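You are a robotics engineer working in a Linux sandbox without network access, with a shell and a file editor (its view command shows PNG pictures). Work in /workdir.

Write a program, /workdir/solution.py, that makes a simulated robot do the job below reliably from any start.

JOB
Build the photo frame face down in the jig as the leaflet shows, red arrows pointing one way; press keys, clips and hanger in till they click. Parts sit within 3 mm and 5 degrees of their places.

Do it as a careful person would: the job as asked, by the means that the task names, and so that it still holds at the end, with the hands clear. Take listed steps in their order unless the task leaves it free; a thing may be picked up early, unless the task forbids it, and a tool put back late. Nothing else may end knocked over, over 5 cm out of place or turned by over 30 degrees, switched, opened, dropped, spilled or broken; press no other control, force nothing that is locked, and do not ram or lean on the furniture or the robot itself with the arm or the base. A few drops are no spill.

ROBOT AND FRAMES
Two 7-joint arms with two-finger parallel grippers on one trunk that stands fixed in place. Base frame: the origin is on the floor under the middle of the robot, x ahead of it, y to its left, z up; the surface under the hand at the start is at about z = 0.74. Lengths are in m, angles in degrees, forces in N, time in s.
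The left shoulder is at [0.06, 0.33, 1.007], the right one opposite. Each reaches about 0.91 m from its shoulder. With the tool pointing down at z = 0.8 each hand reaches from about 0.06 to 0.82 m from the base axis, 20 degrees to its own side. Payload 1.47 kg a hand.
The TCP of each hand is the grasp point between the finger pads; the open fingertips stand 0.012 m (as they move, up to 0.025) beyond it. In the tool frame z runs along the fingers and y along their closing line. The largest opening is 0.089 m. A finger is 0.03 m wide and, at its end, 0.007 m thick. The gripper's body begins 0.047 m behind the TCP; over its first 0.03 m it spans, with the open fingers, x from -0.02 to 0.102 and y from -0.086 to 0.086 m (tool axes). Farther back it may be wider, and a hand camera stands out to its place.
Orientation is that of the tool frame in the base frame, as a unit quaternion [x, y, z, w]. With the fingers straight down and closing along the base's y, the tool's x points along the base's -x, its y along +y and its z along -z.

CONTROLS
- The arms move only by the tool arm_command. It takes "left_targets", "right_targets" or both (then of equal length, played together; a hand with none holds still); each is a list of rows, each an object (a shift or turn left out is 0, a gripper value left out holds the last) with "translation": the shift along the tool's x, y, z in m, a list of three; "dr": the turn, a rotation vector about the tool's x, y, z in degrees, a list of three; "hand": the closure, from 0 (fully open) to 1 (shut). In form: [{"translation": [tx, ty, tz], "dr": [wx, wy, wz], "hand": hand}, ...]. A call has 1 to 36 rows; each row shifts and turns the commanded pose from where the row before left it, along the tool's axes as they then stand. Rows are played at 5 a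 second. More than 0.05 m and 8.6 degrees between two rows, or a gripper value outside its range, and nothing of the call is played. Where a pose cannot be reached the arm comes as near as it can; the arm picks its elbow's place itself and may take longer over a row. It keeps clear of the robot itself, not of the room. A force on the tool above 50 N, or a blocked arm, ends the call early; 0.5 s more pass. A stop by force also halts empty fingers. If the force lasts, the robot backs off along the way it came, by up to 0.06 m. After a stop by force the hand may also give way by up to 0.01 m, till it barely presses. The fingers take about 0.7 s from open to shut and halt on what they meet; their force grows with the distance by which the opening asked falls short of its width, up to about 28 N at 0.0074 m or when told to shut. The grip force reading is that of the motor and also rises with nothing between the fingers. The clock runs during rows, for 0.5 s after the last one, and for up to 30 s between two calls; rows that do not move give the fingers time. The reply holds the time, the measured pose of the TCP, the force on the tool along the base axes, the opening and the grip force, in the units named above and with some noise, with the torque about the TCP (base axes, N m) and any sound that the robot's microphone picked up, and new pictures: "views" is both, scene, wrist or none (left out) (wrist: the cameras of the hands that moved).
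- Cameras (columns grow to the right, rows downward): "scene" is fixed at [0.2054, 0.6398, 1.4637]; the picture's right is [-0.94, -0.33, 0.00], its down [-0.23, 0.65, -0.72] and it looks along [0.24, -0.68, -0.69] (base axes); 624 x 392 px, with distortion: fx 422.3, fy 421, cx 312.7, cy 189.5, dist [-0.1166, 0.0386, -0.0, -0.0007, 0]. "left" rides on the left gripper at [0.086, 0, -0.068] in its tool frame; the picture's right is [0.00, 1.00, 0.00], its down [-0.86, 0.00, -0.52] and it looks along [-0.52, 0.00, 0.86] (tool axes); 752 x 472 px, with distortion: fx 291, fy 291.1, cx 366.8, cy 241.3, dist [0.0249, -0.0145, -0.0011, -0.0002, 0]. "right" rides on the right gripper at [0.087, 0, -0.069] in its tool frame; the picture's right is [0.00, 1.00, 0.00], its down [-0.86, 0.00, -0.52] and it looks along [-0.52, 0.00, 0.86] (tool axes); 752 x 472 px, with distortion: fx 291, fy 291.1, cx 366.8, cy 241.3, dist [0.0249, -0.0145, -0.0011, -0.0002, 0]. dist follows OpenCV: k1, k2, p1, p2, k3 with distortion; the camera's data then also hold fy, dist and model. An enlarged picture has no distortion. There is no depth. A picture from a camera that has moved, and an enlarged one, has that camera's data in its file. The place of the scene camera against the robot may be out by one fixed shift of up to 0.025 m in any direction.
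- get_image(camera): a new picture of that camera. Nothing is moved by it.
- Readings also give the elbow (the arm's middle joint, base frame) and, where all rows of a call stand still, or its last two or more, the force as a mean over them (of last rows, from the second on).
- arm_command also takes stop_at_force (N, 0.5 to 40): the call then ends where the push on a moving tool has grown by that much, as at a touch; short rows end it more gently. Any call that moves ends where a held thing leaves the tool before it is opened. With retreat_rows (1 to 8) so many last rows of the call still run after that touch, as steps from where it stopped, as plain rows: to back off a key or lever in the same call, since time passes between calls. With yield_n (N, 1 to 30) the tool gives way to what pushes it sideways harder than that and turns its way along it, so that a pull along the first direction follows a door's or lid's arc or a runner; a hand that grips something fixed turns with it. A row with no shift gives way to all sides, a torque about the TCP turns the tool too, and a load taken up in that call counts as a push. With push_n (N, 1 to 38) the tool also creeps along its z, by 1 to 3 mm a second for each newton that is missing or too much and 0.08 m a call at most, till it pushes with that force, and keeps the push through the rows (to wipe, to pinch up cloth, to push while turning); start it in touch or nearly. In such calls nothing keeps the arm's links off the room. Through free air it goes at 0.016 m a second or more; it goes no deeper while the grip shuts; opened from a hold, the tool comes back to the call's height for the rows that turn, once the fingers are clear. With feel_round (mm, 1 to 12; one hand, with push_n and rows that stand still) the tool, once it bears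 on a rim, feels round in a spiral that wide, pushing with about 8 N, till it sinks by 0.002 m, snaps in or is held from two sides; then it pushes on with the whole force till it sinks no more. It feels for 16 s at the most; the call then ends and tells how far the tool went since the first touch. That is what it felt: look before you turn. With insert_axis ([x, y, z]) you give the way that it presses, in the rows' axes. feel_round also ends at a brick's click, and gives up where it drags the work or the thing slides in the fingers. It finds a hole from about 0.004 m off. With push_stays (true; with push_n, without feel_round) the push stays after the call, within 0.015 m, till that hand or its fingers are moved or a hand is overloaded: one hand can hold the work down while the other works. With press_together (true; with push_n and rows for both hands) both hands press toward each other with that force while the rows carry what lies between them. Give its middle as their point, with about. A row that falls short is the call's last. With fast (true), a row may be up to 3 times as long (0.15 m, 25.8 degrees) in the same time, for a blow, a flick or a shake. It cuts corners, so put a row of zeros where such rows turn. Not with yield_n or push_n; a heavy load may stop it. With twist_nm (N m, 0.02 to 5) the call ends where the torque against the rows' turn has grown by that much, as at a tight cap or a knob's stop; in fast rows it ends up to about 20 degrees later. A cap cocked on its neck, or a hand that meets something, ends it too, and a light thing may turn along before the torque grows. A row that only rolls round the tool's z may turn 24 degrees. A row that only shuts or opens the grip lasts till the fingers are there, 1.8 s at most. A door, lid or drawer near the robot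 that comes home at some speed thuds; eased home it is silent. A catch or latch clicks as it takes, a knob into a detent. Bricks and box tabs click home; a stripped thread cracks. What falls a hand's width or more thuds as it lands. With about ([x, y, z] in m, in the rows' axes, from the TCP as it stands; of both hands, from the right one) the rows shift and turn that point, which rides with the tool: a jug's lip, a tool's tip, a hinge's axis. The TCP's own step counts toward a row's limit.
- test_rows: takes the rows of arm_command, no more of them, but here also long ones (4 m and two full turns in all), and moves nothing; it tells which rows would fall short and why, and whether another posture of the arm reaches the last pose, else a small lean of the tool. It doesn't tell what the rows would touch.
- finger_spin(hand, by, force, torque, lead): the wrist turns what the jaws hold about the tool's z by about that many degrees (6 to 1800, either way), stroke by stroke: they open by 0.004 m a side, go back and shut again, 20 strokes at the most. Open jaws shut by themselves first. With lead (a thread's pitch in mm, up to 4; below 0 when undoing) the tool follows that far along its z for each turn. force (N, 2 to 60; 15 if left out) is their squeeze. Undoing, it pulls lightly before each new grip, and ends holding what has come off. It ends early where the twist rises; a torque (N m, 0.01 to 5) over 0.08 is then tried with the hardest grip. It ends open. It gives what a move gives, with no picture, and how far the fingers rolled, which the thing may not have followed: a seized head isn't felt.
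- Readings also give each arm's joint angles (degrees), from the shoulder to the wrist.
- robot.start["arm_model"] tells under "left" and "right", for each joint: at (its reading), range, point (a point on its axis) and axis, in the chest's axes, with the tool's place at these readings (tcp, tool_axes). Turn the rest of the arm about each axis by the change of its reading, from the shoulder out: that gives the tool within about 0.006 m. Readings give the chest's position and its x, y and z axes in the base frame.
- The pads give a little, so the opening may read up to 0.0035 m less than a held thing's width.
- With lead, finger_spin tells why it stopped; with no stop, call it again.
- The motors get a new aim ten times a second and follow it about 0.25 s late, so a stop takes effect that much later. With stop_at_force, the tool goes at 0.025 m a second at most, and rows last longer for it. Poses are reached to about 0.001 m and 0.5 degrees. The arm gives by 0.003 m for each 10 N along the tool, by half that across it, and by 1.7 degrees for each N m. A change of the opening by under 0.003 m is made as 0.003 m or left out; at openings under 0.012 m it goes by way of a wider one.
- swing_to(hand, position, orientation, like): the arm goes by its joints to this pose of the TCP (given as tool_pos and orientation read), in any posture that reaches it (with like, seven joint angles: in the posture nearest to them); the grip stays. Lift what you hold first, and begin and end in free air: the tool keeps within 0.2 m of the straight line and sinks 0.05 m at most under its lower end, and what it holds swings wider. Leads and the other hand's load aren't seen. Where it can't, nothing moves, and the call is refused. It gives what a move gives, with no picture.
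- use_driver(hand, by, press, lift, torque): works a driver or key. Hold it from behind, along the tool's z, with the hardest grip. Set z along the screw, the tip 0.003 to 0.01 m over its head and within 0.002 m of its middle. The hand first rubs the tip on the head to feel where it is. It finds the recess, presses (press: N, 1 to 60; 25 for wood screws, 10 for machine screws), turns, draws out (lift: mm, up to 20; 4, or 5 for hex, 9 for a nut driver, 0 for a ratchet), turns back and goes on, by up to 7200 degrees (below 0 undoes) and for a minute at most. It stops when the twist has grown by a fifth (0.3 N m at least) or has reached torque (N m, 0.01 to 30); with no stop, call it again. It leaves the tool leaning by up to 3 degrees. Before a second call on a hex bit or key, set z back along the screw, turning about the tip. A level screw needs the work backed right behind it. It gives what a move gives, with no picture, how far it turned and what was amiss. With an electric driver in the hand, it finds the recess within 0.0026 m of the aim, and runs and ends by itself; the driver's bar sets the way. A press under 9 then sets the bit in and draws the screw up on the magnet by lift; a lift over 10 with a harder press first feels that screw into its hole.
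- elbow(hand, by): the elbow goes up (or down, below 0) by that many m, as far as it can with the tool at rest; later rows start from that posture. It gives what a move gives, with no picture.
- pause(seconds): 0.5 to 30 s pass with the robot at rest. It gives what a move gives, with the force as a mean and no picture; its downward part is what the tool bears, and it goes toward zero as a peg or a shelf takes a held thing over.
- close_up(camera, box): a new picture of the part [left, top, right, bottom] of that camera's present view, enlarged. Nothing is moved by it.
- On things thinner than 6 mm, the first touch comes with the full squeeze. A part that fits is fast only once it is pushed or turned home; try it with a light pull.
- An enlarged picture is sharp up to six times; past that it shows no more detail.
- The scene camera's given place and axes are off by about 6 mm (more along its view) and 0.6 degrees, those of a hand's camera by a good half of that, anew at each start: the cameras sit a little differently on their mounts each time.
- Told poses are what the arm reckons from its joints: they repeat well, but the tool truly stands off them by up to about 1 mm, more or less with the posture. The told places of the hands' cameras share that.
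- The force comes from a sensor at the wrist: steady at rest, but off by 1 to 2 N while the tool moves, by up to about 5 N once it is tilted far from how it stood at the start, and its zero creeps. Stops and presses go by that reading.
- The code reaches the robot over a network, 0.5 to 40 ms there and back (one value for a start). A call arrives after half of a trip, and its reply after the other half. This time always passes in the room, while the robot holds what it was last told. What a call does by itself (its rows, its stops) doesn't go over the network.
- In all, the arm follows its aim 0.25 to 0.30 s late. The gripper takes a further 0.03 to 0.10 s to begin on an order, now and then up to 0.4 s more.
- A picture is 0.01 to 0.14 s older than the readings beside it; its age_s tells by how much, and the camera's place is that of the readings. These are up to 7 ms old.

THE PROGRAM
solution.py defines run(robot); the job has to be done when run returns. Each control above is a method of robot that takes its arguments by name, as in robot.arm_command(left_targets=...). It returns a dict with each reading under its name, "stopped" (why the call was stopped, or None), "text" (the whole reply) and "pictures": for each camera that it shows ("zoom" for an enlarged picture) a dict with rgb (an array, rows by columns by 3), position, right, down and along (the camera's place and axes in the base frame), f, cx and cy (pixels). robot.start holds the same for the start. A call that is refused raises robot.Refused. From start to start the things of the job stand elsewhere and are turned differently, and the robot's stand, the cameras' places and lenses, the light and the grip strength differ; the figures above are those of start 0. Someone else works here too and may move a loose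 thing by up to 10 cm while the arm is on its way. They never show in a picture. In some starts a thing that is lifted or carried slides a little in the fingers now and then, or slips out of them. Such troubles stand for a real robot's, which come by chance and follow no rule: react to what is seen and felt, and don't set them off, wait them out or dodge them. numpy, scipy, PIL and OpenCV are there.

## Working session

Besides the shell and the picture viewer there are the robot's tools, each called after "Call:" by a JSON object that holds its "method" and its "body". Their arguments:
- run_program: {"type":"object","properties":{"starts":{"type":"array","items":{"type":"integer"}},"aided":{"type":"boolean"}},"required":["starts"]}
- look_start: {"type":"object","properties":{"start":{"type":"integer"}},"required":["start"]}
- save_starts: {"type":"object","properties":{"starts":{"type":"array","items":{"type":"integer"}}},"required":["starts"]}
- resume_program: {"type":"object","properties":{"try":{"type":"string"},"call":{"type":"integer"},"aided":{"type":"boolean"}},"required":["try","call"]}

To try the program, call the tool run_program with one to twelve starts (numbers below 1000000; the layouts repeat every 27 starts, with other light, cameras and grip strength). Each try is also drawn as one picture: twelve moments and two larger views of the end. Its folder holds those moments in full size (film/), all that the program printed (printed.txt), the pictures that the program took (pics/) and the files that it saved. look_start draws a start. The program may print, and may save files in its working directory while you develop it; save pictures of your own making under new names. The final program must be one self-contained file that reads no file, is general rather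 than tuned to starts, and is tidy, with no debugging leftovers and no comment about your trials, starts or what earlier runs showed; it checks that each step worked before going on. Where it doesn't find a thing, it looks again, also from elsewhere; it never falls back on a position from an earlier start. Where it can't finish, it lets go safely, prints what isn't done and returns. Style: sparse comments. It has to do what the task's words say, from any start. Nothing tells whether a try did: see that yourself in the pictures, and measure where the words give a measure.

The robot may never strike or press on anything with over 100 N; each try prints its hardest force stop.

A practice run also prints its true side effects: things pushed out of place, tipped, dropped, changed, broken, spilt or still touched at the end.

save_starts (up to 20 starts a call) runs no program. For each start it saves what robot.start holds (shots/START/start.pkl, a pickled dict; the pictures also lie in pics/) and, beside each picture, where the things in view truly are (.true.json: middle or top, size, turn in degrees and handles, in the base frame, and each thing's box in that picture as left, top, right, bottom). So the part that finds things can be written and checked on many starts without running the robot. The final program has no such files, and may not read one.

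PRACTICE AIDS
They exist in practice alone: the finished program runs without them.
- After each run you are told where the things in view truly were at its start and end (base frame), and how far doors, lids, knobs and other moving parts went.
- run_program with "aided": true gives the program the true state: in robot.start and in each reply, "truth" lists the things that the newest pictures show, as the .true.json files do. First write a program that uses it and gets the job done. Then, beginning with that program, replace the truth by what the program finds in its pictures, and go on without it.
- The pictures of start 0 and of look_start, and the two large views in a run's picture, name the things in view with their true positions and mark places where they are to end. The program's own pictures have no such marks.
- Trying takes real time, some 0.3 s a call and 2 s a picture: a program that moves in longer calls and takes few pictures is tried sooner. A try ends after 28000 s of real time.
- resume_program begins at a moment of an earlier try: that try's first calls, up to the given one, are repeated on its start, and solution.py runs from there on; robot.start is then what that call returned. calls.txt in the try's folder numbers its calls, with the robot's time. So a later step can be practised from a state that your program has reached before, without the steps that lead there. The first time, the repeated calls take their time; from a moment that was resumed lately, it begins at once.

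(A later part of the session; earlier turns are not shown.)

View /tmp/m.png

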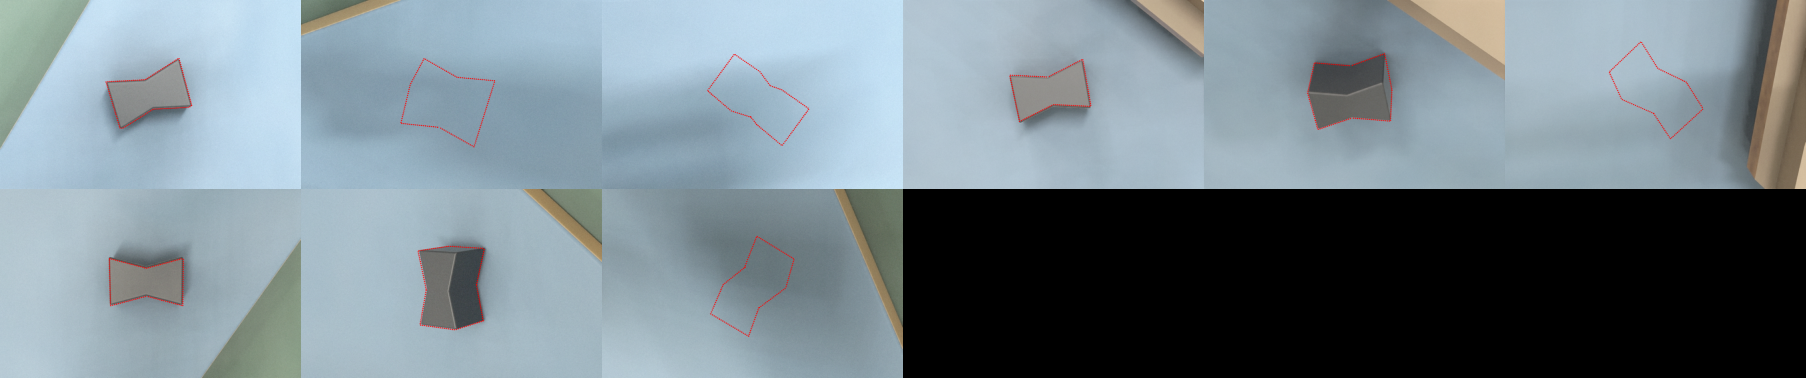

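```bash
cd /workdir && wc -l src/*.py dev/*.py && cat src/a_base.py src/b_vision.py
```

```text
   110 src/a_base.py
   240 src/b_vision.py
   470 src/c_arm.py
   127 src/d_parts.py
    49 src/e_grasp.py
   153 src/f_find.py
    37 dev/base0.py
     6 dev/build.py
    40 dev/cal1.py
    29 dev/cal2.py
    67 dev/dv.py
    30 dev/e1.py
    26 dev/e10.py
    22 dev/e2.py
    13 dev/e3.py
    19 dev/e4.py
    25 dev/e5.py
    19 dev/e6.py
    25 dev/e7.py
    65 dev/e8.py
    38 dev/e9.py
  1159 dev/lib.py
    17 dev/mont.py
    22 dev/ortho.py
    25 dev/p1.py
    34 dev/t.py
     9 dev/t2.py
    24 dev/tap.py
    11 dev/truth.py
  2911 total
"""Builds the photo frame in its jig: rails, keys, glass, photo, back, clips, hanger."""
import functools
import itertools

import cv2
import numpy as np
from scipy import ndimage
from scipy.optimize import least_squares
from scipy.spatial import ConvexHull
from scipy.spatial.distance import cdist
from scipy.spatial.transform import Rotation

MM = 0.001
EX, EY, EZ = np.eye(3)


class Failed(Exception):
    """A step did not work; the caller may look again and retry."""


class NoWay(Failed):
    """An arm cannot get to a pose."""


# ---------------------------------------------------------------- geometry

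def unit(v):
    v = np.asarray(v, float)
    return v / (np.linalg.norm(v, axis=-1, keepdims=True) + 1e-12)


def norm(v):
    return np.linalg.norm(v, axis=-1)


def expm(v):
    return cv2.Rodrigues(np.array(v, float))[0]


def logm(R):
    return Rotation.from_matrix(R[:3, :3]).as_rotvec()


def turn(axis, degrees):
    return expm(unit(axis) * np.radians(degrees))


def pose(R=None, p=(0, 0, 0)):
    T = np.eye(4)
    if R is not None:
        T[:3, :3] = R
    T[:3, 3] = p
    return T


def inv(T):
    return pose(T[:3, :3].T, -T[:3, :3].T @ T[:3, 3])


def apply(T, P):
    return np.asarray(P, float) @ T[:3, :3].T + T[:3, 3]


def shifted(T, d):
    return pose(T[:3, :3], T[:3, 3] + d)


def raised(T, dz):
    return shifted(T, EZ * dz)


def backed(T, d):
    return shifted(T, -T[:3, 2] * d)


def turned(T, R, about):
    return pose(R @ T[:3, :3], about + R @ (T[:3, 3] - about))


def axes(y, z):
    z = unit(z)
    x = unit(np.cross(y, z))
    return np.column_stack([x, np.cross(z, x), z])


def angle(A, B):
    return np.degrees(np.arccos(np.clip((np.sum(A[:3, :3] * B[:3, :3]) - 1) / 2, -1, 1)))


def heading(v):
    return np.degrees(np.arctan2(v[1], v[0]))


def wrap(degrees):
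    return (degrees + 180) % 360 - 180


def between(A, B, s):
    R = A[:3, :3] @ expm(s * logm(A[:3, :3].T @ B[:3, :3]))
    return pose(R, A[:3, 3] + s * (B[:3, 3] - A[:3, 3]))


def downward(camera_side):
    """Fingers straight down, the camera toward the given heading."""
    return turn(EZ, camera_side) @ np.diag([1.0, -1.0, -1.0])


def sight_from(azimuth, tilt):
    """A line of sight tilted off the plumb line, the eye toward the given heading."""
    return turn(EZ, azimuth) @ turn(EY, tilt) @ -EZ
# ---------------------------------------------------------------- pictures and model fitting

def camera_pose(pic):
    U, _, V = np.linalg.svd(np.column_stack([pic["right"], pic["down"], pic["along"]]))
    return pose(U @ V, pic["position"])


def sample(image, uv):
    flat = np.asarray(uv, np.float32).reshape(-1, 2)
    if not len(flat):
        return np.zeros(np.shape(uv)[:-1] + image.shape[2:], image.dtype)
    grid = np.resize(flat, (-(-len(flat) // 512), 512, 2))
    out = cv2.remap(image, grid, None, cv2.INTER_LINEAR, borderMode=cv2.BORDER_REPLICATE)
    return out.reshape((-1,) + image.shape[2:])[:len(flat)].reshape(np.shape(uv)[:-1] + image.shape[2:])


def disc(radius):
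    return cv2.getStructuringElement(cv2.MORPH_ELLIPSE, (2 * int(radius) + 1,) * 2)


class View:
    """An undistorted picture, its camera's pose, and the pixels that the robot hides."""

    def __init__(self, pic, C, tool=None, gap=None):
        self.f, self.c = pic["f"], np.array([pic["cx"], pic["cy"]])
        self.rgb = np.ascontiguousarray(pic["rgb"])
        if pic.get("dist") is not None:
            K = np.array([[self.f, 0, self.c[0]], [0, pic.get("fy", self.f), self.c[1]], [0, 0, 1]])
            plain = K.copy()
            plain[1, 1] = self.f
            maps = cv2.initUndistortRectifyMap(K, np.array(pic["dist"], float), None, plain,
                                               self.rgb.shape[1::-1], cv2.CV_32FC1)
            self.rgb = cv2.remap(self.rgb, *maps, cv2.INTER_CUBIC, borderMode=cv2.BORDER_REPLICATE)
        self.C, self.tool, self.gap = C, tool, gap
        self.hidden = np.ones(self.rgb.shape[:2], np.uint8)
        self.hidden[5:-5, 5:-5] = 0
        self.blockers = None
        self._smooth = None

    @property
    def eye(self):
        return self.C[:3, 3]

    @property
    def smooth(self):
        if self._smooth is None:
            self._smooth = cv2.GaussianBlur(self.rgb.astype(np.float32), (0, 0), 0.9)
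        return self._smooth

    def local(self, P):
        return (np.asarray(P, float) - self.eye) @ self.C[:3, :3]

    def project(self, P):
        d = self.local(P)
        return d[..., :2] / np.maximum(d[..., 2:], 0.005) * self.f + self.c

    def ray(self, uv):
        d = (np.asarray(uv, float) - self.c) / self.f
        return unit(np.concatenate([d, np.ones_like(d[..., :1])], -1) @ self.C[:3, :3].T)

    def on_level(self, uv, z):
        d = self.ray(uv)
        return self.eye + d * (z - self.eye[2]) / np.minimum(d[..., 2:], -1e-3)

    def pixels_per_mm(self, P):
        return self.f * MM / max(self.local(P)[2], 0.02)

    def shows(self, uv):
        return sample(self.hidden, np.round(np.clip(uv, -10, 2000))) == 0

    def mask(self, pieces):
        out = np.zeros(self.rgb.shape[:2], np.uint8)
        for P in pieces:
            if self.local(P)[:, 2].max() > 0.01:
                hull = cv2.convexHull(np.clip(self.project(P), -2e4, 2e4).astype(np.float32))
                cv2.fillConvexPoly(out, np.round(hull * 8).astype(np.int32), 1, shift=3)
        return out

    def hide(self, pieces, grow=3):
        self.hidden |= cv2.dilate(self.mask(pieces), disc(grow))
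        return self


def along_segments(view, T, A, B, spacing):
    """Points on the model's segments A-B, with the picture's normals to their right."""
    a, b = view.project(apply(T, A)), view.project(apply(T, B))
    length = np.minimum(norm(b - a), 3000) + 1e-9
    ends = np.cumsum(length)
    at = np.arange(spacing / 2, ends[-1], spacing) if len(ends) else np.zeros(0)
    k = np.searchsorted(ends, at)
    s = (1 - (ends[k] - at) / length[k])[:, None]
    d = unit(b - a)[k]
    return A[k] + s * (B[k] - A[k]), np.column_stack([d[:, 1], -d[:, 0]])


class Wire:
    """Straight edges that show as a change of colour."""
    shade = None

    def __init__(self, segments):
        self.segments = np.asarray(segments, float)

    def outline(self, view, T, spacing=5):
        return along_segments(view, T, self.segments[:, 0], self.segments[:, 1], spacing)


class Solid:
    """A union of convex pieces, known by its silhouette."""

    def __init__(self, pieces, shade=None):
        hulls = [ConvexHull(P) for P in pieces]
        self.pieces = [h.points[h.vertices] for h in hulls]
        self.planes = [np.unique(h.equations.round(7), axis=0) for h in hulls]
        self.points = np.vstack(self.pieces)
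        self.shade = shade

    def placed(self, T):
        return [apply(T, P) for P in self.pieces]

    def outline(self, view, T, spacing=5):
        rims = []
        for P in self.pieces:
            uv = view.project(apply(T, P))
            k = cv2.convexHull(uv.astype(np.float32), returnPoints=False)[:, 0]
            rims.append((P[k], uv[k]))
        X, n = along_segments(view, T, np.vstack([P for P, _ in rims]),
                              np.vstack([np.roll(P, -1, 0) for P, _ in rims]), spacing)
        beyond = view.project(apply(T, X)) + 1.5 * n
        free = np.ones(len(X), bool)
        for _, uv in rims:
            d = np.roll(uv, -1, 0) - uv
            normals = np.column_stack([d[:, 1], -d[:, 0]])
            free &= (beyond @ normals.T - np.sum(uv * normals, 1)).max(1) > 0
        return X[free], n[free]


def ring(points):
    points = np.asarray(points, float)
    return np.stack([points, np.roll(points, -1, 0)], 1)


def prism(outline, low, high):
    """All in mm."""
    return np.array([[x, y, z] for x, y in outline for z in (low, high)]) * MM


def block(x, y, z):
    return prism(itertools.product(x, y), *z)


def ramp(v, low, high):
    return np.clip((v - low) / (high - low), 0, 1)


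def brassiness(rgb):
    r, g, b = np.moveaxis(np.asarray(rgb, np.float32) + 4, -1, 0)
    return ramp((g - b) / g, 0.35, 0.55) * ramp(g / r, 0.69, 0.76) * ramp(r / g, 0.93, 1.03)


def find_edges(view, uv, n, reach, shade):
    """Offset along each normal of the likeliest edge, and how distinct it is (0 to 1)."""
    steps = np.arange(-int(np.ceil(reach)) - 3, int(np.ceil(reach)) + 4)
    line = uv[:, None] + steps[None, :, None] * n[:, None]
    side = np.column_stack([-n[:, 1], n[:, 0]])[:, None]
    colour = sum(sample(view.smooth, line + k * side) for k in (-1.5, 0, 1.5)) / 3
    slope = norm(colour[:, 2:] - colour[:, :-2])
    inner, outer = colour[:, :-6], colour[:, 6:]
    before, mid, after = slope[:, 1:-3], slope[:, 2:-2], slope[:, 3:-1]
    contrast = (mid - 2.5) / (norm(colour[:, 3:-3]) + 40)
    if shade == "dark":
        contrast = contrast * (0.25 + 0.75 * ramp(outer.max(2) / (inner.max(2) + 1), 0.85, 1.05))
        contrast = contrast * (1 - 0.8 * ramp(np.ptp(inner, axis=2), 22, 50))
    elif shade == "brass":
        contrast = contrast * (1 - 0.7 * brassiness(outer)) * (0.4 + 0.6 * brassiness(inner))
    strength = np.clip(contrast, 0, None) / (np.abs(contrast) + 0.04) * ((mid >= before) & (mid >= after))
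    k = np.argmax(strength * (1 - 0.35 * (steps[3:-3] / (reach + 1)) ** 2), 1)
    i = np.arange(len(k))
    bend = np.minimum(before[i, k] - 2 * mid[i, k] + after[i, k], -1e-6)
    return steps[3:-3][k] + np.clip((before[i, k] - after[i, k]) / (2 * bend), -0.5, 0.5), strength[i, k]


def visible_outline(model, view, T, spacing=5):
    X, n = model.outline(view, T, spacing)
    P = apply(T, X)
    uv = view.project(P)
    seen = ((uv > 4) & (uv < np.array(view.rgb.shape[1::-1]) - 5)).all(1)
    if view.blockers is not None and seen.any():
        seen[seen] = ~view.blockers.hide(view.eye, P[seen])
    return P[seen], uv[seen], n[seen]


def support(model, views, T, within=1.5):
    """Share of the model's outline that lies on edges of the pictures."""
    hits = []
    for view, pose_in_view in zip(views, T if isinstance(T, list) else [T] * len(views)):
        _, uv, n = visible_outline(model, view, pose_in_view)
        if len(uv):
            offset, strength = find_edges(view, uv, n, within + 1, model.shade)
            hits.append(ramp(strength, 0.1, 0.45) * (1 - ramp(np.abs(offset), within, within + 1.5)))
    return sum(h.sum() for h in hits) / max(sum(len(h) for h in hits), 20)


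def fit(model, views, T, sigma, reaches=(8, 5, 3, 2, 2), frame=None, slack=0.2, within=1.5):
    """Move the pose T until the model lies on the pictures' edges; gives pose and support.

    sigma tells how far T may be off: mm along, then degrees about the axes of frame.
    slack is how far (mm) each picture's camera may be off against the others.
    """
    start, T = T, T.copy()
    F = np.eye(3) if frame is None else frame[:3, :3]
    loose = slack if len(views) > 1 else 1e-4
    prior = 1 / np.r_[np.array(sigma[:3]) * MM, np.radians(sigma[3:]), [loose * MM] * (2 * len(views))] ** 2
    shifts = np.zeros((len(views), 2))
    for reach in reaches:
        off = np.r_[(T[:3, 3] - start[:3, 3]) @ F, logm(T[:3, :3] @ start[:3, :3].T) @ F, shifts.ravel()]
        rows, offsets, weights = [], [], []
        for k, view in enumerate(views):
            P, uv, n = visible_outline(model, view, shifted(T, view.C[:3, :2] @ shifts[k]))
            if not len(P):
                continue
            offset, strength = find_edges(view, uv, n, reach, model.shade)
            d = view.local(P)
            g = np.column_stack([n, -np.sum(n * d[:, :2], 1) / d[:, 2]]) * view.f / d[:, 2:]
            J = np.zeros((len(P), len(prior)))
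            J[:, 6 + 2 * k:8 + 2 * k] = g[:, :2]
            g = g @ view.C[:3, :3].T
            J[:, :3], J[:, 3:6] = g @ F, np.cross(P - T[:3, 3], g) @ F
            rows.append(J)
            offsets.append(offset)
            weights.append(strength ** 2)
        if not rows:
            return start, 0.0
        J, r, strength = np.vstack(rows), np.concatenate(offsets), np.concatenate(weights)
        x = np.zeros(len(prior))
        for scale in (reach, reach / 2, reach / 3, reach / 4):
            w = strength / (1 + ((r - J @ x) / max(scale, 0.7)) ** 2) ** 1.5 / max(1, reach / 3)
            x = np.linalg.solve((J.T * w) @ J + np.diag(prior), J.T @ (w * r) - prior * off)
        T = pose(expm(F @ x[3:6]) @ T[:3, :3], T[:3, 3] + F @ x[:3])
        shifts += x[6:].reshape(-1, 2)
    return T, support(model, views, [shifted(T, v.C[:3, :2] @ s) for v, s in zip(views, shifts)], within)
```

```bash
cd /workdir && cat src/c_arm.py
```

```text
# ---------------------------------------------------------------- gripper and obstacles

OPEN = 0.0889
HALF_FINGER = 0.015
CAMERA_AXES = axes((-0.856, 0, -0.517), (-0.517, 0, 0.856))
CAMERA_PLACE = {"left": (0.0867, 0, -0.0695), "right": (0.0867, 0, -0.0687)}


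def fingertip(gap):
    """How far the fingertips stand beyond the TCP; the fingers swing on 55 mm links."""
    return np.sqrt(0.055 ** 2 - (gap / 2 - 0.009) ** 2) - 0.0302


def closure(gap):
    return float(np.clip(1 - gap / OPEN, 0, 1))


def finger_blocks(gap):
    g, t = gap / 2 / MM, fingertip(gap) / MM
    one = [block((-16, 16), (g, g + 7), (t - 41, t)),
           block((-8, 8), (g, g + 14), (t - 48, t - 11)),
           block((-14, 14), (g + 3, g + 19), (t - 75, t - 38)),
           block((-8, 8), (g + 5, g + 27), (t - 68, t - 48)),
           block((-8, 8), (g + 5, g + 36), (t - 72, t - 55)),
           block((-7, 7), (15, min(86, g + 51)), (-85, max(t - 63 - g / 2, -56)))]
    return [P * [1, side, 1] for P in one for side in (1, -1)]


def hand_blocks(gap):
    return finger_blocks(gap) + [block((-30, 30), (-51, 51), (-85, -46)),
                                 block((-37, 37), (-50, 50), (-150, -80)),
                                 block((-61, -35), (-18, 18), (-120, -80)),
                                 block((70, 110), (-18, 18), (-104, -60)),
                                 block((35, 85), (-7, 7), (-130, -88))]


def skin(P, step):
    """Points on the faces of an upright block."""
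    low, high = P.min(0), P.max(0)
    grid = np.stack(np.meshgrid(*[np.linspace(a, b, int(np.ceil((b - a) / step)) + 1)
                                  for a, b in zip(low, high)]), -1).reshape(-1, 3)
    return grid[(np.isclose(grid, low) | np.isclose(grid, high)).any(1)]


@functools.lru_cache(maxsize=300)
def _hand_skin(gap, step):
    return np.vstack([skin(P, step) for P in hand_blocks(gap)])


def hand_skin(gap, step=0.025):
    return _hand_skin(round(float(gap), 3), step)


@functools.lru_cache(maxsize=300)
def close_skin(gap):
    """Dense points on the fingers' ends, and sparser ones on the rest of the hand."""
    ends, rest = np.vstack([skin(P, 0.0024) for P in finger_blocks(gap)[:4]]), hand_skin(gap, 0.009)
    limit = fingertip(gap) - 0.026
    return ends[ends[:, 2] > limit], rest[rest[:, 2] < limit]


def hand_room(boxes, T, gap):
    """How far the hand at T stays off the boxes; all but the fingers' ends count 3.5 mm nearer."""
    ends, rest = close_skin(round(float(gap), 4))
    near = boxes.distance(apply(T, ends), 0.008).min()
    return near if near < 0 else min(near, boxes.distance(apply(T, rest), 0.0115).min() - 0.0035)


class Boxes:
    """Named obstacles."""

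    def __init__(self):
        self.named = {}
        self._all = None

    def put(self, name, T, pieces):
        self.named[name] = [(T @ pose(None, (P.min(0) + P.max(0)) / 2), np.ptp(P, axis=0) / 2) for P in pieces]
        self._all = None
        return self

    def drop(self, name):
        self.named.pop(name, None)
        self._all = None

    def without(self, *names):
        rest = Boxes()
        rest.named = {k: v for k, v in self.named.items() if k not in names}
        return rest

    def corners(self):
        signs = np.array(list(itertools.product((-1, 1), repeat=3)))
        return [apply(T, signs * half) for boxes in self.named.values() for T, half in boxes]

    def near(self, P, horizon):
        if self._all is None:
            boxes = [b for group in self.named.values() for b in group]
            T, half = np.reshape([b[0] for b in boxes], (-1, 4, 4)), np.reshape([b[1] for b in boxes], (-1, 3))
            self._all = T[:, :3, :3], T[:, :3, 3], half, np.einsum("nij,nj->ni", np.abs(T[:, :3, :3]), half)
        R, centre, half, extent = self._all
        near = ((centre - extent < P.max(0) + horizon) & (centre + extent > P.min(0) - horizon)).all(1)
        return R[near], centre[near, None], half[near, None]

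    def distance(self, P, horizon=0.1):
        """Signed distance of each point to the nearest box, at most horizon."""
        R, centre, half = self.near(P, horizon)
        d = np.abs((P[None] - centre) @ R) - half
        return (norm(np.maximum(d, 0)) + np.minimum(d.max(2), 0)).min(0, initial=horizon)

    def hide(self, eye, P):
        """Which of the points lie behind a box, seen from eye?"""
        R, centre, half = self.near(np.vstack([P, eye]), 0)
        start, ray = (eye - centre) @ R, (P - eye)[None] @ R + 1e-9
        half = np.sign(ray) * np.maximum(half - 0.0004, 0.0002)
        enter, leave = ((-half - start) / ray).max(2), ((half - start) / ray).min(2)
        return ((enter < leave) & (enter > 0) & (enter < 1 - 0.0012 / norm(P - eye))).any(0)


class FingerEdges:
    """Edges of the hand's own fingers, by which its camera's true mount is found."""
    shade = "dark"
    ONE = np.array([[[10, 0, -0.85], [-10, 0, -0.95]], [[-14.5, 0, -5], [-14.45, 0, -18]],
                    [[16.1, 6.95, -9], [16.1, 6.95, -4]], [[16.1, 6, -2.1], [16.1, 3, -2.1]]]) * MM

    def outline(self, view, T, spacing=5):
        one = self.ONE + [0, view.gap / 2, fingertip(view.gap) + 0.00016]
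        both = np.vstack([one, one[:, ::-1] * [1, -1, 1]])
        X, n = along_segments(view, T, both[:, 0], both[:, 1], spacing / 2)
        outer = X[:, 0] > 0.0155
        inside = np.column_stack([0.016 * outer, X[:, 1] + np.sign(X[:, 1]) * np.where(outer, -0.0035, 0.0035),
                                  np.full(len(X), fingertip(view.gap) - 0.012)])
        away = view.project(apply(T, X)) - view.project(apply(T, inside))
        return X, n * np.sign(np.sum(away * n, 1))[:, None]


# ---------------------------------------------------------------- one arm

def subdivide(path, step, degrees):
    out = []
    for A, B in zip(path, path[1:]):
        n = int(max(1, np.ceil(max(norm(A[:3, 3] - B[:3, 3]) / step, angle(A, B) / degrees) - 1e-6)))
        out += [between(A, B, (i + 1) / n) for i in range(n)]
    return out


def sweep(A, B, extra_roll=0):
    """Poses from A to B that lean by the shortest way and roll about the tool's z."""
    pivot = np.cross(A[:3, 2], B[:3, 2])
    lean = unit(pivot) * np.arctan2(norm(pivot), A[:3, 2] @ B[:3, 2])
    rest = (expm(lean) @ A[:3, :3]).T @ B[:3, :3]
    roll = heading(rest[:, 0])
    roll -= extra_roll * np.sign(roll)
    n = int(np.ceil(max(abs(roll), np.degrees(norm(lean)), 1) / 30))
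    return [pose(expm(s * lean) @ A[:3, :3] @ turn(EZ, s * roll), A[:3, 3] + s * (B[:3, 3] - A[:3, 3]))
            for s in np.linspace(0, 1, n + 1)]


class Arm:
    RADII = np.array([0.06] * 3 + [0.06] * 6 + [0.052, 0.048, 0.044, 0.044])

    def __init__(self, robot, name, room):
        self.robot, self.name, self.room = robot, name, room
        self.side = 1 if name == "left" else -1
        self.other = None
        start = robot.start
        model = start["arm_model"][name]
        chest = pose(axes(*np.array(start["chest axes"])[1:]), start["chest position"])
        self.joint_axes = unit(model["axis"]) @ chest[:3, :3].T
        self.joint_points = apply(chest, model["point"])
        self.model_q = np.array(model["at"], float)
        self.model_T = chest @ pose(axes(*np.array(model["tool_axes"])[1:]), model["tcp"])
        self.low, self.high = np.array(model["range"], float).T
        self.shoulder = self.joint_points[0]
        self.mount = pose(CAMERA_AXES, CAMERA_PLACE[name])
        self.true_mount = self.mount
        self.lens = start["pictures"][name]
        self.load = None
        self.read(start)
        self.aim = self.T

    def read(self, reply):
        def value(key):
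            return np.array(reply[f"{self.name}_{key}"], float)
        self.T = pose(Rotation.from_quat(value("orientation")).as_matrix(), value("tool_pos"))
        self.q, self.force, self.torque = value("joint angles"), value("wrist_force"), value("wrist_torque")
        self.gap = float(value("finger_gap"))

    # ---- kinematics

    def chain(self, q):
        """Tool pose, Jacobian and joint points at the joint angles q."""
        R, p = np.eye(3), np.zeros(3)
        A, P = np.empty((7, 3)), np.empty((7, 3))
        for i, a in enumerate(np.radians(q - self.model_q)):
            A[i], P[i] = R @ self.joint_axes[i], R @ self.joint_points[i] + p
            R = R @ expm(self.joint_axes[i] * a)
            p = P[i] - R @ self.joint_points[i]
        T = pose(R, p) @ self.model_T
        return T, np.vstack([np.cross(A, T[:3, 3] - P).T, A.T]), P

    def converge(self, q, goal, rounds, tidy=False):
        """Least-motion steps to the goal, as the arm takes them; tidy also brings the elbow up."""
        for i in range(rounds + 1):
            T, J, _ = self.chain(q)
            e = np.r_[goal[:3, 3] - T[:3, 3], cv2.Rodrigues(goal[:3, :3] @ T[:3, :3].T)[0][:, 0]]
            pulling = tidy and i < rounds - 6
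            if norm(e[:3]) < 4e-4 and norm(e[3:]) < 3e-3 and not pulling:
                return q
            gain = J.T @ np.linalg.inv(J @ J.T + 1e-4 * np.eye(6))
            dq = np.degrees(gain @ e)
            if pulling:
                wish = np.clip(q, self.low + 25, self.high - 25) - q
                wish[2] -= 0.5 * q[2]
                dq += 0.5 * (wish - gain @ (J @ wish))
            q = q + dq * min(1, 25 / (np.abs(dq).max() + 1e-9))
            if tidy:
                q[6] = wrap(q[6])
        return None

    def margin(self, q):
        return min((q - self.low).min(), (self.high - q).min())

    def strain(self, q):
        """How awkward a posture is: near the joints' ends, stretched out, or with a low elbow."""
        _, J, P = self.chain(q)
        out = unit(P[4] - P[0])
        bend, top = [unit(v - out * (v @ out)) for v in (P[3] - P[0], EZ)]
        return (ramp(-self.margin(q), -30, 0) ** 2 + ramp(norm(P[4] - P[0]), 0.6, 0.65) ** 2
                + ramp(-np.linalg.svd(J, compute_uv=False)[-1], -0.06, 0) ** 2 + 1.5 * (1 - bend @ top))

    def sound(self, q):
        return q is not None and self.margin(q) > 2 and q[3] > 36

    def balls(self, q):
        """Centres of the balls (RADII) that cover the arm's links."""
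        T, _, P = self.chain(q)
        return np.vstack([np.linspace(P[0], P[3], 4)[:3], np.linspace(P[3], P[4], 7)[:6], P[4], P[6],
                          apply(T, [[0, 0, -0.245], [0, 0, -0.2]])])

    def postures(self, T):
        """Sound joint angles for the pose T, the least awkward first."""
        wrist = backed(T, 0.247)[:3, 3] - self.shoulder
        if norm(wrist) > 0.725:
            return []
        found = []
        for roll, pitch in ((0, 60), (70, 70), (-70, 70)):
            seed = np.array([-self.side * heading(wrist), 10, 0, 100, roll, pitch, 0])
            twist = heading((self.chain(seed)[0][:3, :3].T @ T[:3, :3])[:, 0])
            seed[6] = -self.side * twist
            q = self.converge(seed, T, 24, tidy=True)
            if self.sound(q) and all(np.abs(q - known).max() > 20 for known in found) and self.clear_of_base(q, T):
                found.append(q)
            if found and T[2, 2] < -0.9:
                break
        return sorted(found, key=self.strain)

    def clear_of_base(self, q, T):
        balls = self.balls(q)
        column = self.shoulder - np.outer([0.07, 0.14, 0.21], EZ)
        fixed = np.vstack([column, column * [1, -1, 1], balls[:3]])
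        points = apply(T, hand_skin(0.04))
        return cdist(points, fixed).min() > 0.085 and cdist(balls[9:], fixed).min() > 0.125

    def clear(self, q, T, gap, spacing):
        """Do hand, load and links keep their distance from the room and the other arm?"""
        points = apply(T, hand_skin(gap) if self.load is None else np.vstack([hand_skin(gap), self.load]))
        balls, other = self.balls(q), self.other
        if self.room.distance(points, 0.03).min() < spacing or not self.clear_of_base(q, T):
            return False
        if (self.room.distance(balls[3:]) - self.RADII[3:]).min() < 0.005:
            return False
        theirs = other.balls(other.q)
        their_hand = Boxes().put("hand", other.T, hand_blocks(other.gap))
        return ((cdist(balls, theirs) - self.RADII - self.RADII[:, None]).min() > 0.015
                and (cdist(points, theirs) - self.RADII).min() > 0.015
                and (their_hand.distance(balls) - self.RADII).min() > 0.015
                and their_hand.distance(points, 0.03).min() > spacing)

    def rehearse(self, q, path, gap=None, spacing=0.008):
        """Joint angles after the path, or None; with a gap, also looks for collisions."""
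        for T in subdivide(path, 0.025, 10):
            q = self.converge(q, T, 5)
            if not self.sound(q) or (gap is not None and not self.clear(q, T, gap, spacing)):
                return None
        return q

    def posture_for(self, path):
        """A posture at the path's first pose from which the arm can follow all of it."""
        return next((q for q in self.postures(path[0]) if self.rehearse(q, path) is not None), None)

    # ---- motion

    def play(self, poses, gaps=None, **options):
        rows = []
        for i, T in enumerate(poses):
            step = inv(poses[i - 1] if i else self.aim) @ T
            rows.append({"translation": step[:3, 3].tolist(), "dr": np.degrees(logm(step)).tolist()})
            if gaps is not None:
                rows[-1]["hand"] = closure(gaps[i])
        reply = self.robot.arm_command(**{self.name + "_targets": rows}, **options)
        self.read(reply)
        self.other.read(reply)
        self.aim = poses[-1]
        if reply["stopped"] or "push_n" in options or norm(self.T[:3, 3] - self.aim[:3, 3]) > 0.004:
            self.aim = pose(self.aim[:3, :3], self.T[:3, 3])
        if angle(self.T, self.aim) > 1.2:
            self.aim = pose(self.T[:3, :3], self.aim[:3, 3])
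        return reply

    def follow(self, path, gap=None, step=0.03, degrees=7.5, still=0):
        poses = subdivide([self.aim] + list(path), step, degrees)
        poses = [between(self.aim, poses[0], 0.4)] + poses[:-1] + [between(([self.aim] + poses)[-2], poses[-1], 0.7)]
        poses += [path[-1]] * (1 + still)
        for i in range(0, len(poses), 36):
            part = poses[i:i + 36]
            reply = self.play(part, None if gap is None else [gap] * len(part))
            if reply["stopped"]:
                raise Failed(f"{self.name} arm stopped: {reply['stopped']}")
            if norm(self.T[:3, 3] - part[-1][:3, 3]) > 0.012:
                raise NoWay(f"{self.name} arm fell short of {part[-1][:3, 3].round(3)}")

    def settle(self, T, tolerance=0.0004, tries=4):
        """Take out what the joints' friction leaves between the tool and the pose T."""
        for i in range(tries):
            miss = T[:3, 3] - self.T[:3, 3]
            if norm(miss) < tolerance and angle(T, self.T) < 0.35:
                return
            R = self.aim[:3, :3] if angle(T, self.T) < 0.35 else T[:3, :3] @ self.T[:3, :3].T @ self.aim[:3, :3]
            self.play([pose(R, self.aim[:3, 3] + miss * (1 if norm(miss) > 0.0015 else 0.6))])

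    def set_gap(self, gap, rows=2):
        self.play([self.aim] * rows, [gap] * rows)

    def rest(self, seconds=0.5):
        self.read(self.robot.pause(seconds=seconds))

    def touch(self, way, force, step=0.001):
        """Go along the vector way until the push has grown by force; tells whether it has."""
        poses = subdivide([self.aim, shifted(self.aim, way)], max(step, norm(way) / 36), 8)
        return bool(self.play(poses, stop_at_force=force)["stopped"])

    def withdraw(self, way):
        """Leave a contact; only in free air does the reading tell where the arm is aimed."""
        self.play(subdivide([self.aim, shifted(self.aim, way)], 0.008, 8))
        self.aim = pose(self.aim[:3, :3], self.T[:3, 3])

    def routes(self, A, B):
        top = max(A[2, 3], B[2, 3])
        for extra_roll in (0, 360):
            yield sweep(A, B, extra_roll)
        for lift, inward in ((0.0, 0), (0.05, 0), (0.06, 0.08), (0.14, 0), (0.14, 0.12)):
            ends = [shifted(T, [-inward * (T[0, 3] > 0.42), 0, top + lift - T[2, 3]]) for T in (A, B)]
            for extra_roll in (0, 360):
                yield [A] + sweep(*ends, extra_roll) + [B]

    def travel(self, T, then=(), gap=None, step=0.04):
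        """Go through free air to T, arriving in a posture from which the poses in then can follow."""
        onward = [T] + list(then)
        best = self.posture_for(onward)
        if best is None:
            raise NoWay(f"{self.name} arm cannot reach {T[:3, 3].round(3)}")
        wide = max(self.gap, gap or 0)
        points = hand_skin(wide) if self.load is None else np.vstack([hand_skin(wide), self.load])
        at_ends = min(self.room.distance(apply(E, points), 0.03).min() for E in (self.aim, T))
        spacing = min(0.015, at_ends - 0.002)
        fallback = None
        for route in self.routes(self.aim, T):
            q = self.rehearse(self.q, route)
            if q is None or self.rehearse(q, onward) is None or self.rehearse(self.q, route, wide, spacing) is None:
                continue
            if self.strain(q) < self.strain(best) + (0.3 if self.load is None else 0.8):
                return self.follow(route[1:], gap, step)
            fallback = fallback or route
        if self.swing(T, best, wide, spacing):
            return self.follow([T], gap, step)
        if fallback is None:
            raise NoWay(f"{self.name} arm finds no way to {T[:3, 3].round(3)}")
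        self.follow(fallback[1:], gap, step)

    def swing(self, T, goal, gap, spacing):
        """Change posture high above the bench and end above T."""
        for level, inward in ((0.88, 0), (0.95, 0), (0.95, 0.1), (1.05, 0.05), (1.12, 0.15)):
            A, B = [shifted(E, [-inward * (E[0, 3] > 0.42), 0, max(0, level - E[2, 3])]) for E in (self.aim, T)]
            qa, qb = self.rehearse(self.q, [self.aim, A], gap, spacing), self.rehearse(goal, [T, B], gap, spacing)
            if qa is None or qb is None:
                continue
            if all(self.clear(q, self.chain(q)[0], gap, 0.025) for q in np.linspace(qa, qb, 24)):
                self.follow([A])
                try:
                    reply = self.robot.swing_to(hand=self.name, position=B[:3, 3].tolist(), like=qb.tolist(),
                                                orientation=Rotation.from_matrix(B[:3, :3]).as_quat().tolist())
                except self.robot.Refused:
                    continue
                self.read(reply)
                self.aim = B if norm(self.T[:3, 3] - B[:3, 3]) < 0.003 else self.T
                if reply["stopped"]:
                    raise Failed(f"{self.name} arm stopped: {reply['stopped']}")
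                return True
        return False

    # ---- its camera

    def view_of(self, pic):
        tool = camera_pose(pic) @ inv(self.mount)
        return View(pic, tool @ self.true_mount, tool, self.gap)

    def hide_robot(self, view, grow=3):
        view.blockers = self.room.without().put("own", view.tool, finger_blocks(self.gap))
        view.blockers.put("other", self.other.T, hand_blocks(self.other.gap))
        view.hide([apply(view.tool, P) for P in finger_blocks(self.gap)], grow)
        return view.hide([apply(self.other.T, P) for P in hand_blocks(self.other.gap)], grow + view.f / 200)

    def look(self):
        return self.hide_robot(self.view_of(self.robot.get_image(camera=self.name)["pictures"][self.name]))

    def zoom(self, P, span, bare=False):
        """An enlarged picture, at least span metres high, round the point P."""
        d = apply(inv(self.T @ self.true_mount), P)
        size = np.array(self.lens["rgb"].shape[1::-1])
        times = np.clip(size[1] * d[2] ** 2 / (self.lens["f"] * span * norm(d)), 1.05, 6)
        half = size / times / 2
        middle = np.clip(d[:2] / d[2] * self.lens["f"] + [self.lens["cx"], self.lens["cy"]], half, size - half)
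        box = [int(round(v)) for v in (*(middle - half), *(middle + half))]
        view = self.view_of(self.robot.close_up(camera=self.name, box=box)["pictures"]["zoom"])
        return view if bare else self.hide_robot(view)

    def eye_pose(self, P, sight, distance, camera_side, slant=20):
        """Tool pose whose camera sees P along sight, the fingers slant degrees off that line."""
        sight = unit(sight)
        R = axes(np.cross(sight, turn(EZ, camera_side)[:, 0]), sight) @ turn(EY, slant)
        return pose(R, P - sight * distance - R @ self.true_mount[:3, 3])

    def vantage(self, P, sight, distance):
        """Bring the camera to where it sees P along sight; tells whether the arm got there."""
        poses = [self.eye_pose(P, sight, distance, side, slant) for slant in (12, 33) for side in range(5, 360, 30)]
        poses.sort(key=lambda T: angle(T, self.T) / 150 + 2 * T[2, 2])
        options = []
        for T in poses:
            q = self.posture_for([T]) if T[2, 2] < -0.6 and (distance < 0.2 or sight @ T[:3, 2] > 0.95) else None
            if q is not None and self.clear(q, T, OPEN, 0.015):
                options.append((self.strain(q) + angle(T, self.T) / 200 + T[2, 2], T))
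                if len(options) == 4 or self.strain(q) < 0.1:
                    break
        for _, T in sorted(options, key=lambda option: option[0]):
            try:
                self.travel(T, gap=OPEN)
            except NoWay:
                continue
            self.rest()
            return True
        return False

    def calibrate(self):
        """Find how the camera truly sits on the hand, from the open fingers in its picture."""
        views = []
        for side in (1, -1):
            tip = apply(self.T, [0.002, side * (self.gap / 2 + 0.002), fingertip(self.gap) - 0.004])
            view = self.zoom(tip, 0.038, bare=True)
            view.C = self.mount
            views.append(view)
        edges, best = FingerEdges(), (None, 0)
        for shift in sorted(itertools.product((0, -3, 3, -6, 6), repeat=3), key=norm):
            T, _ = fit(edges, views, pose(None, np.array(shift) * MM), (5, 5, 5, 0.2, 0.2, 0.2), (30, 20, 12), slack=1e-3)
            found = fit(edges, views, T, (2, 2, 2, 0.4, 0.4, 0.4), (8, 4, 2, 2), slack=1e-3, within=1)
            best = max(best, found, key=lambda f: f[1])
            if best[1] > 0.85:
                break
        if best[1] < 0.6:
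            raise Failed(f"the {self.name} camera does not see its fingers")
        self.true_mount = inv(best[0]) @ self.mount
        return best[1]
```

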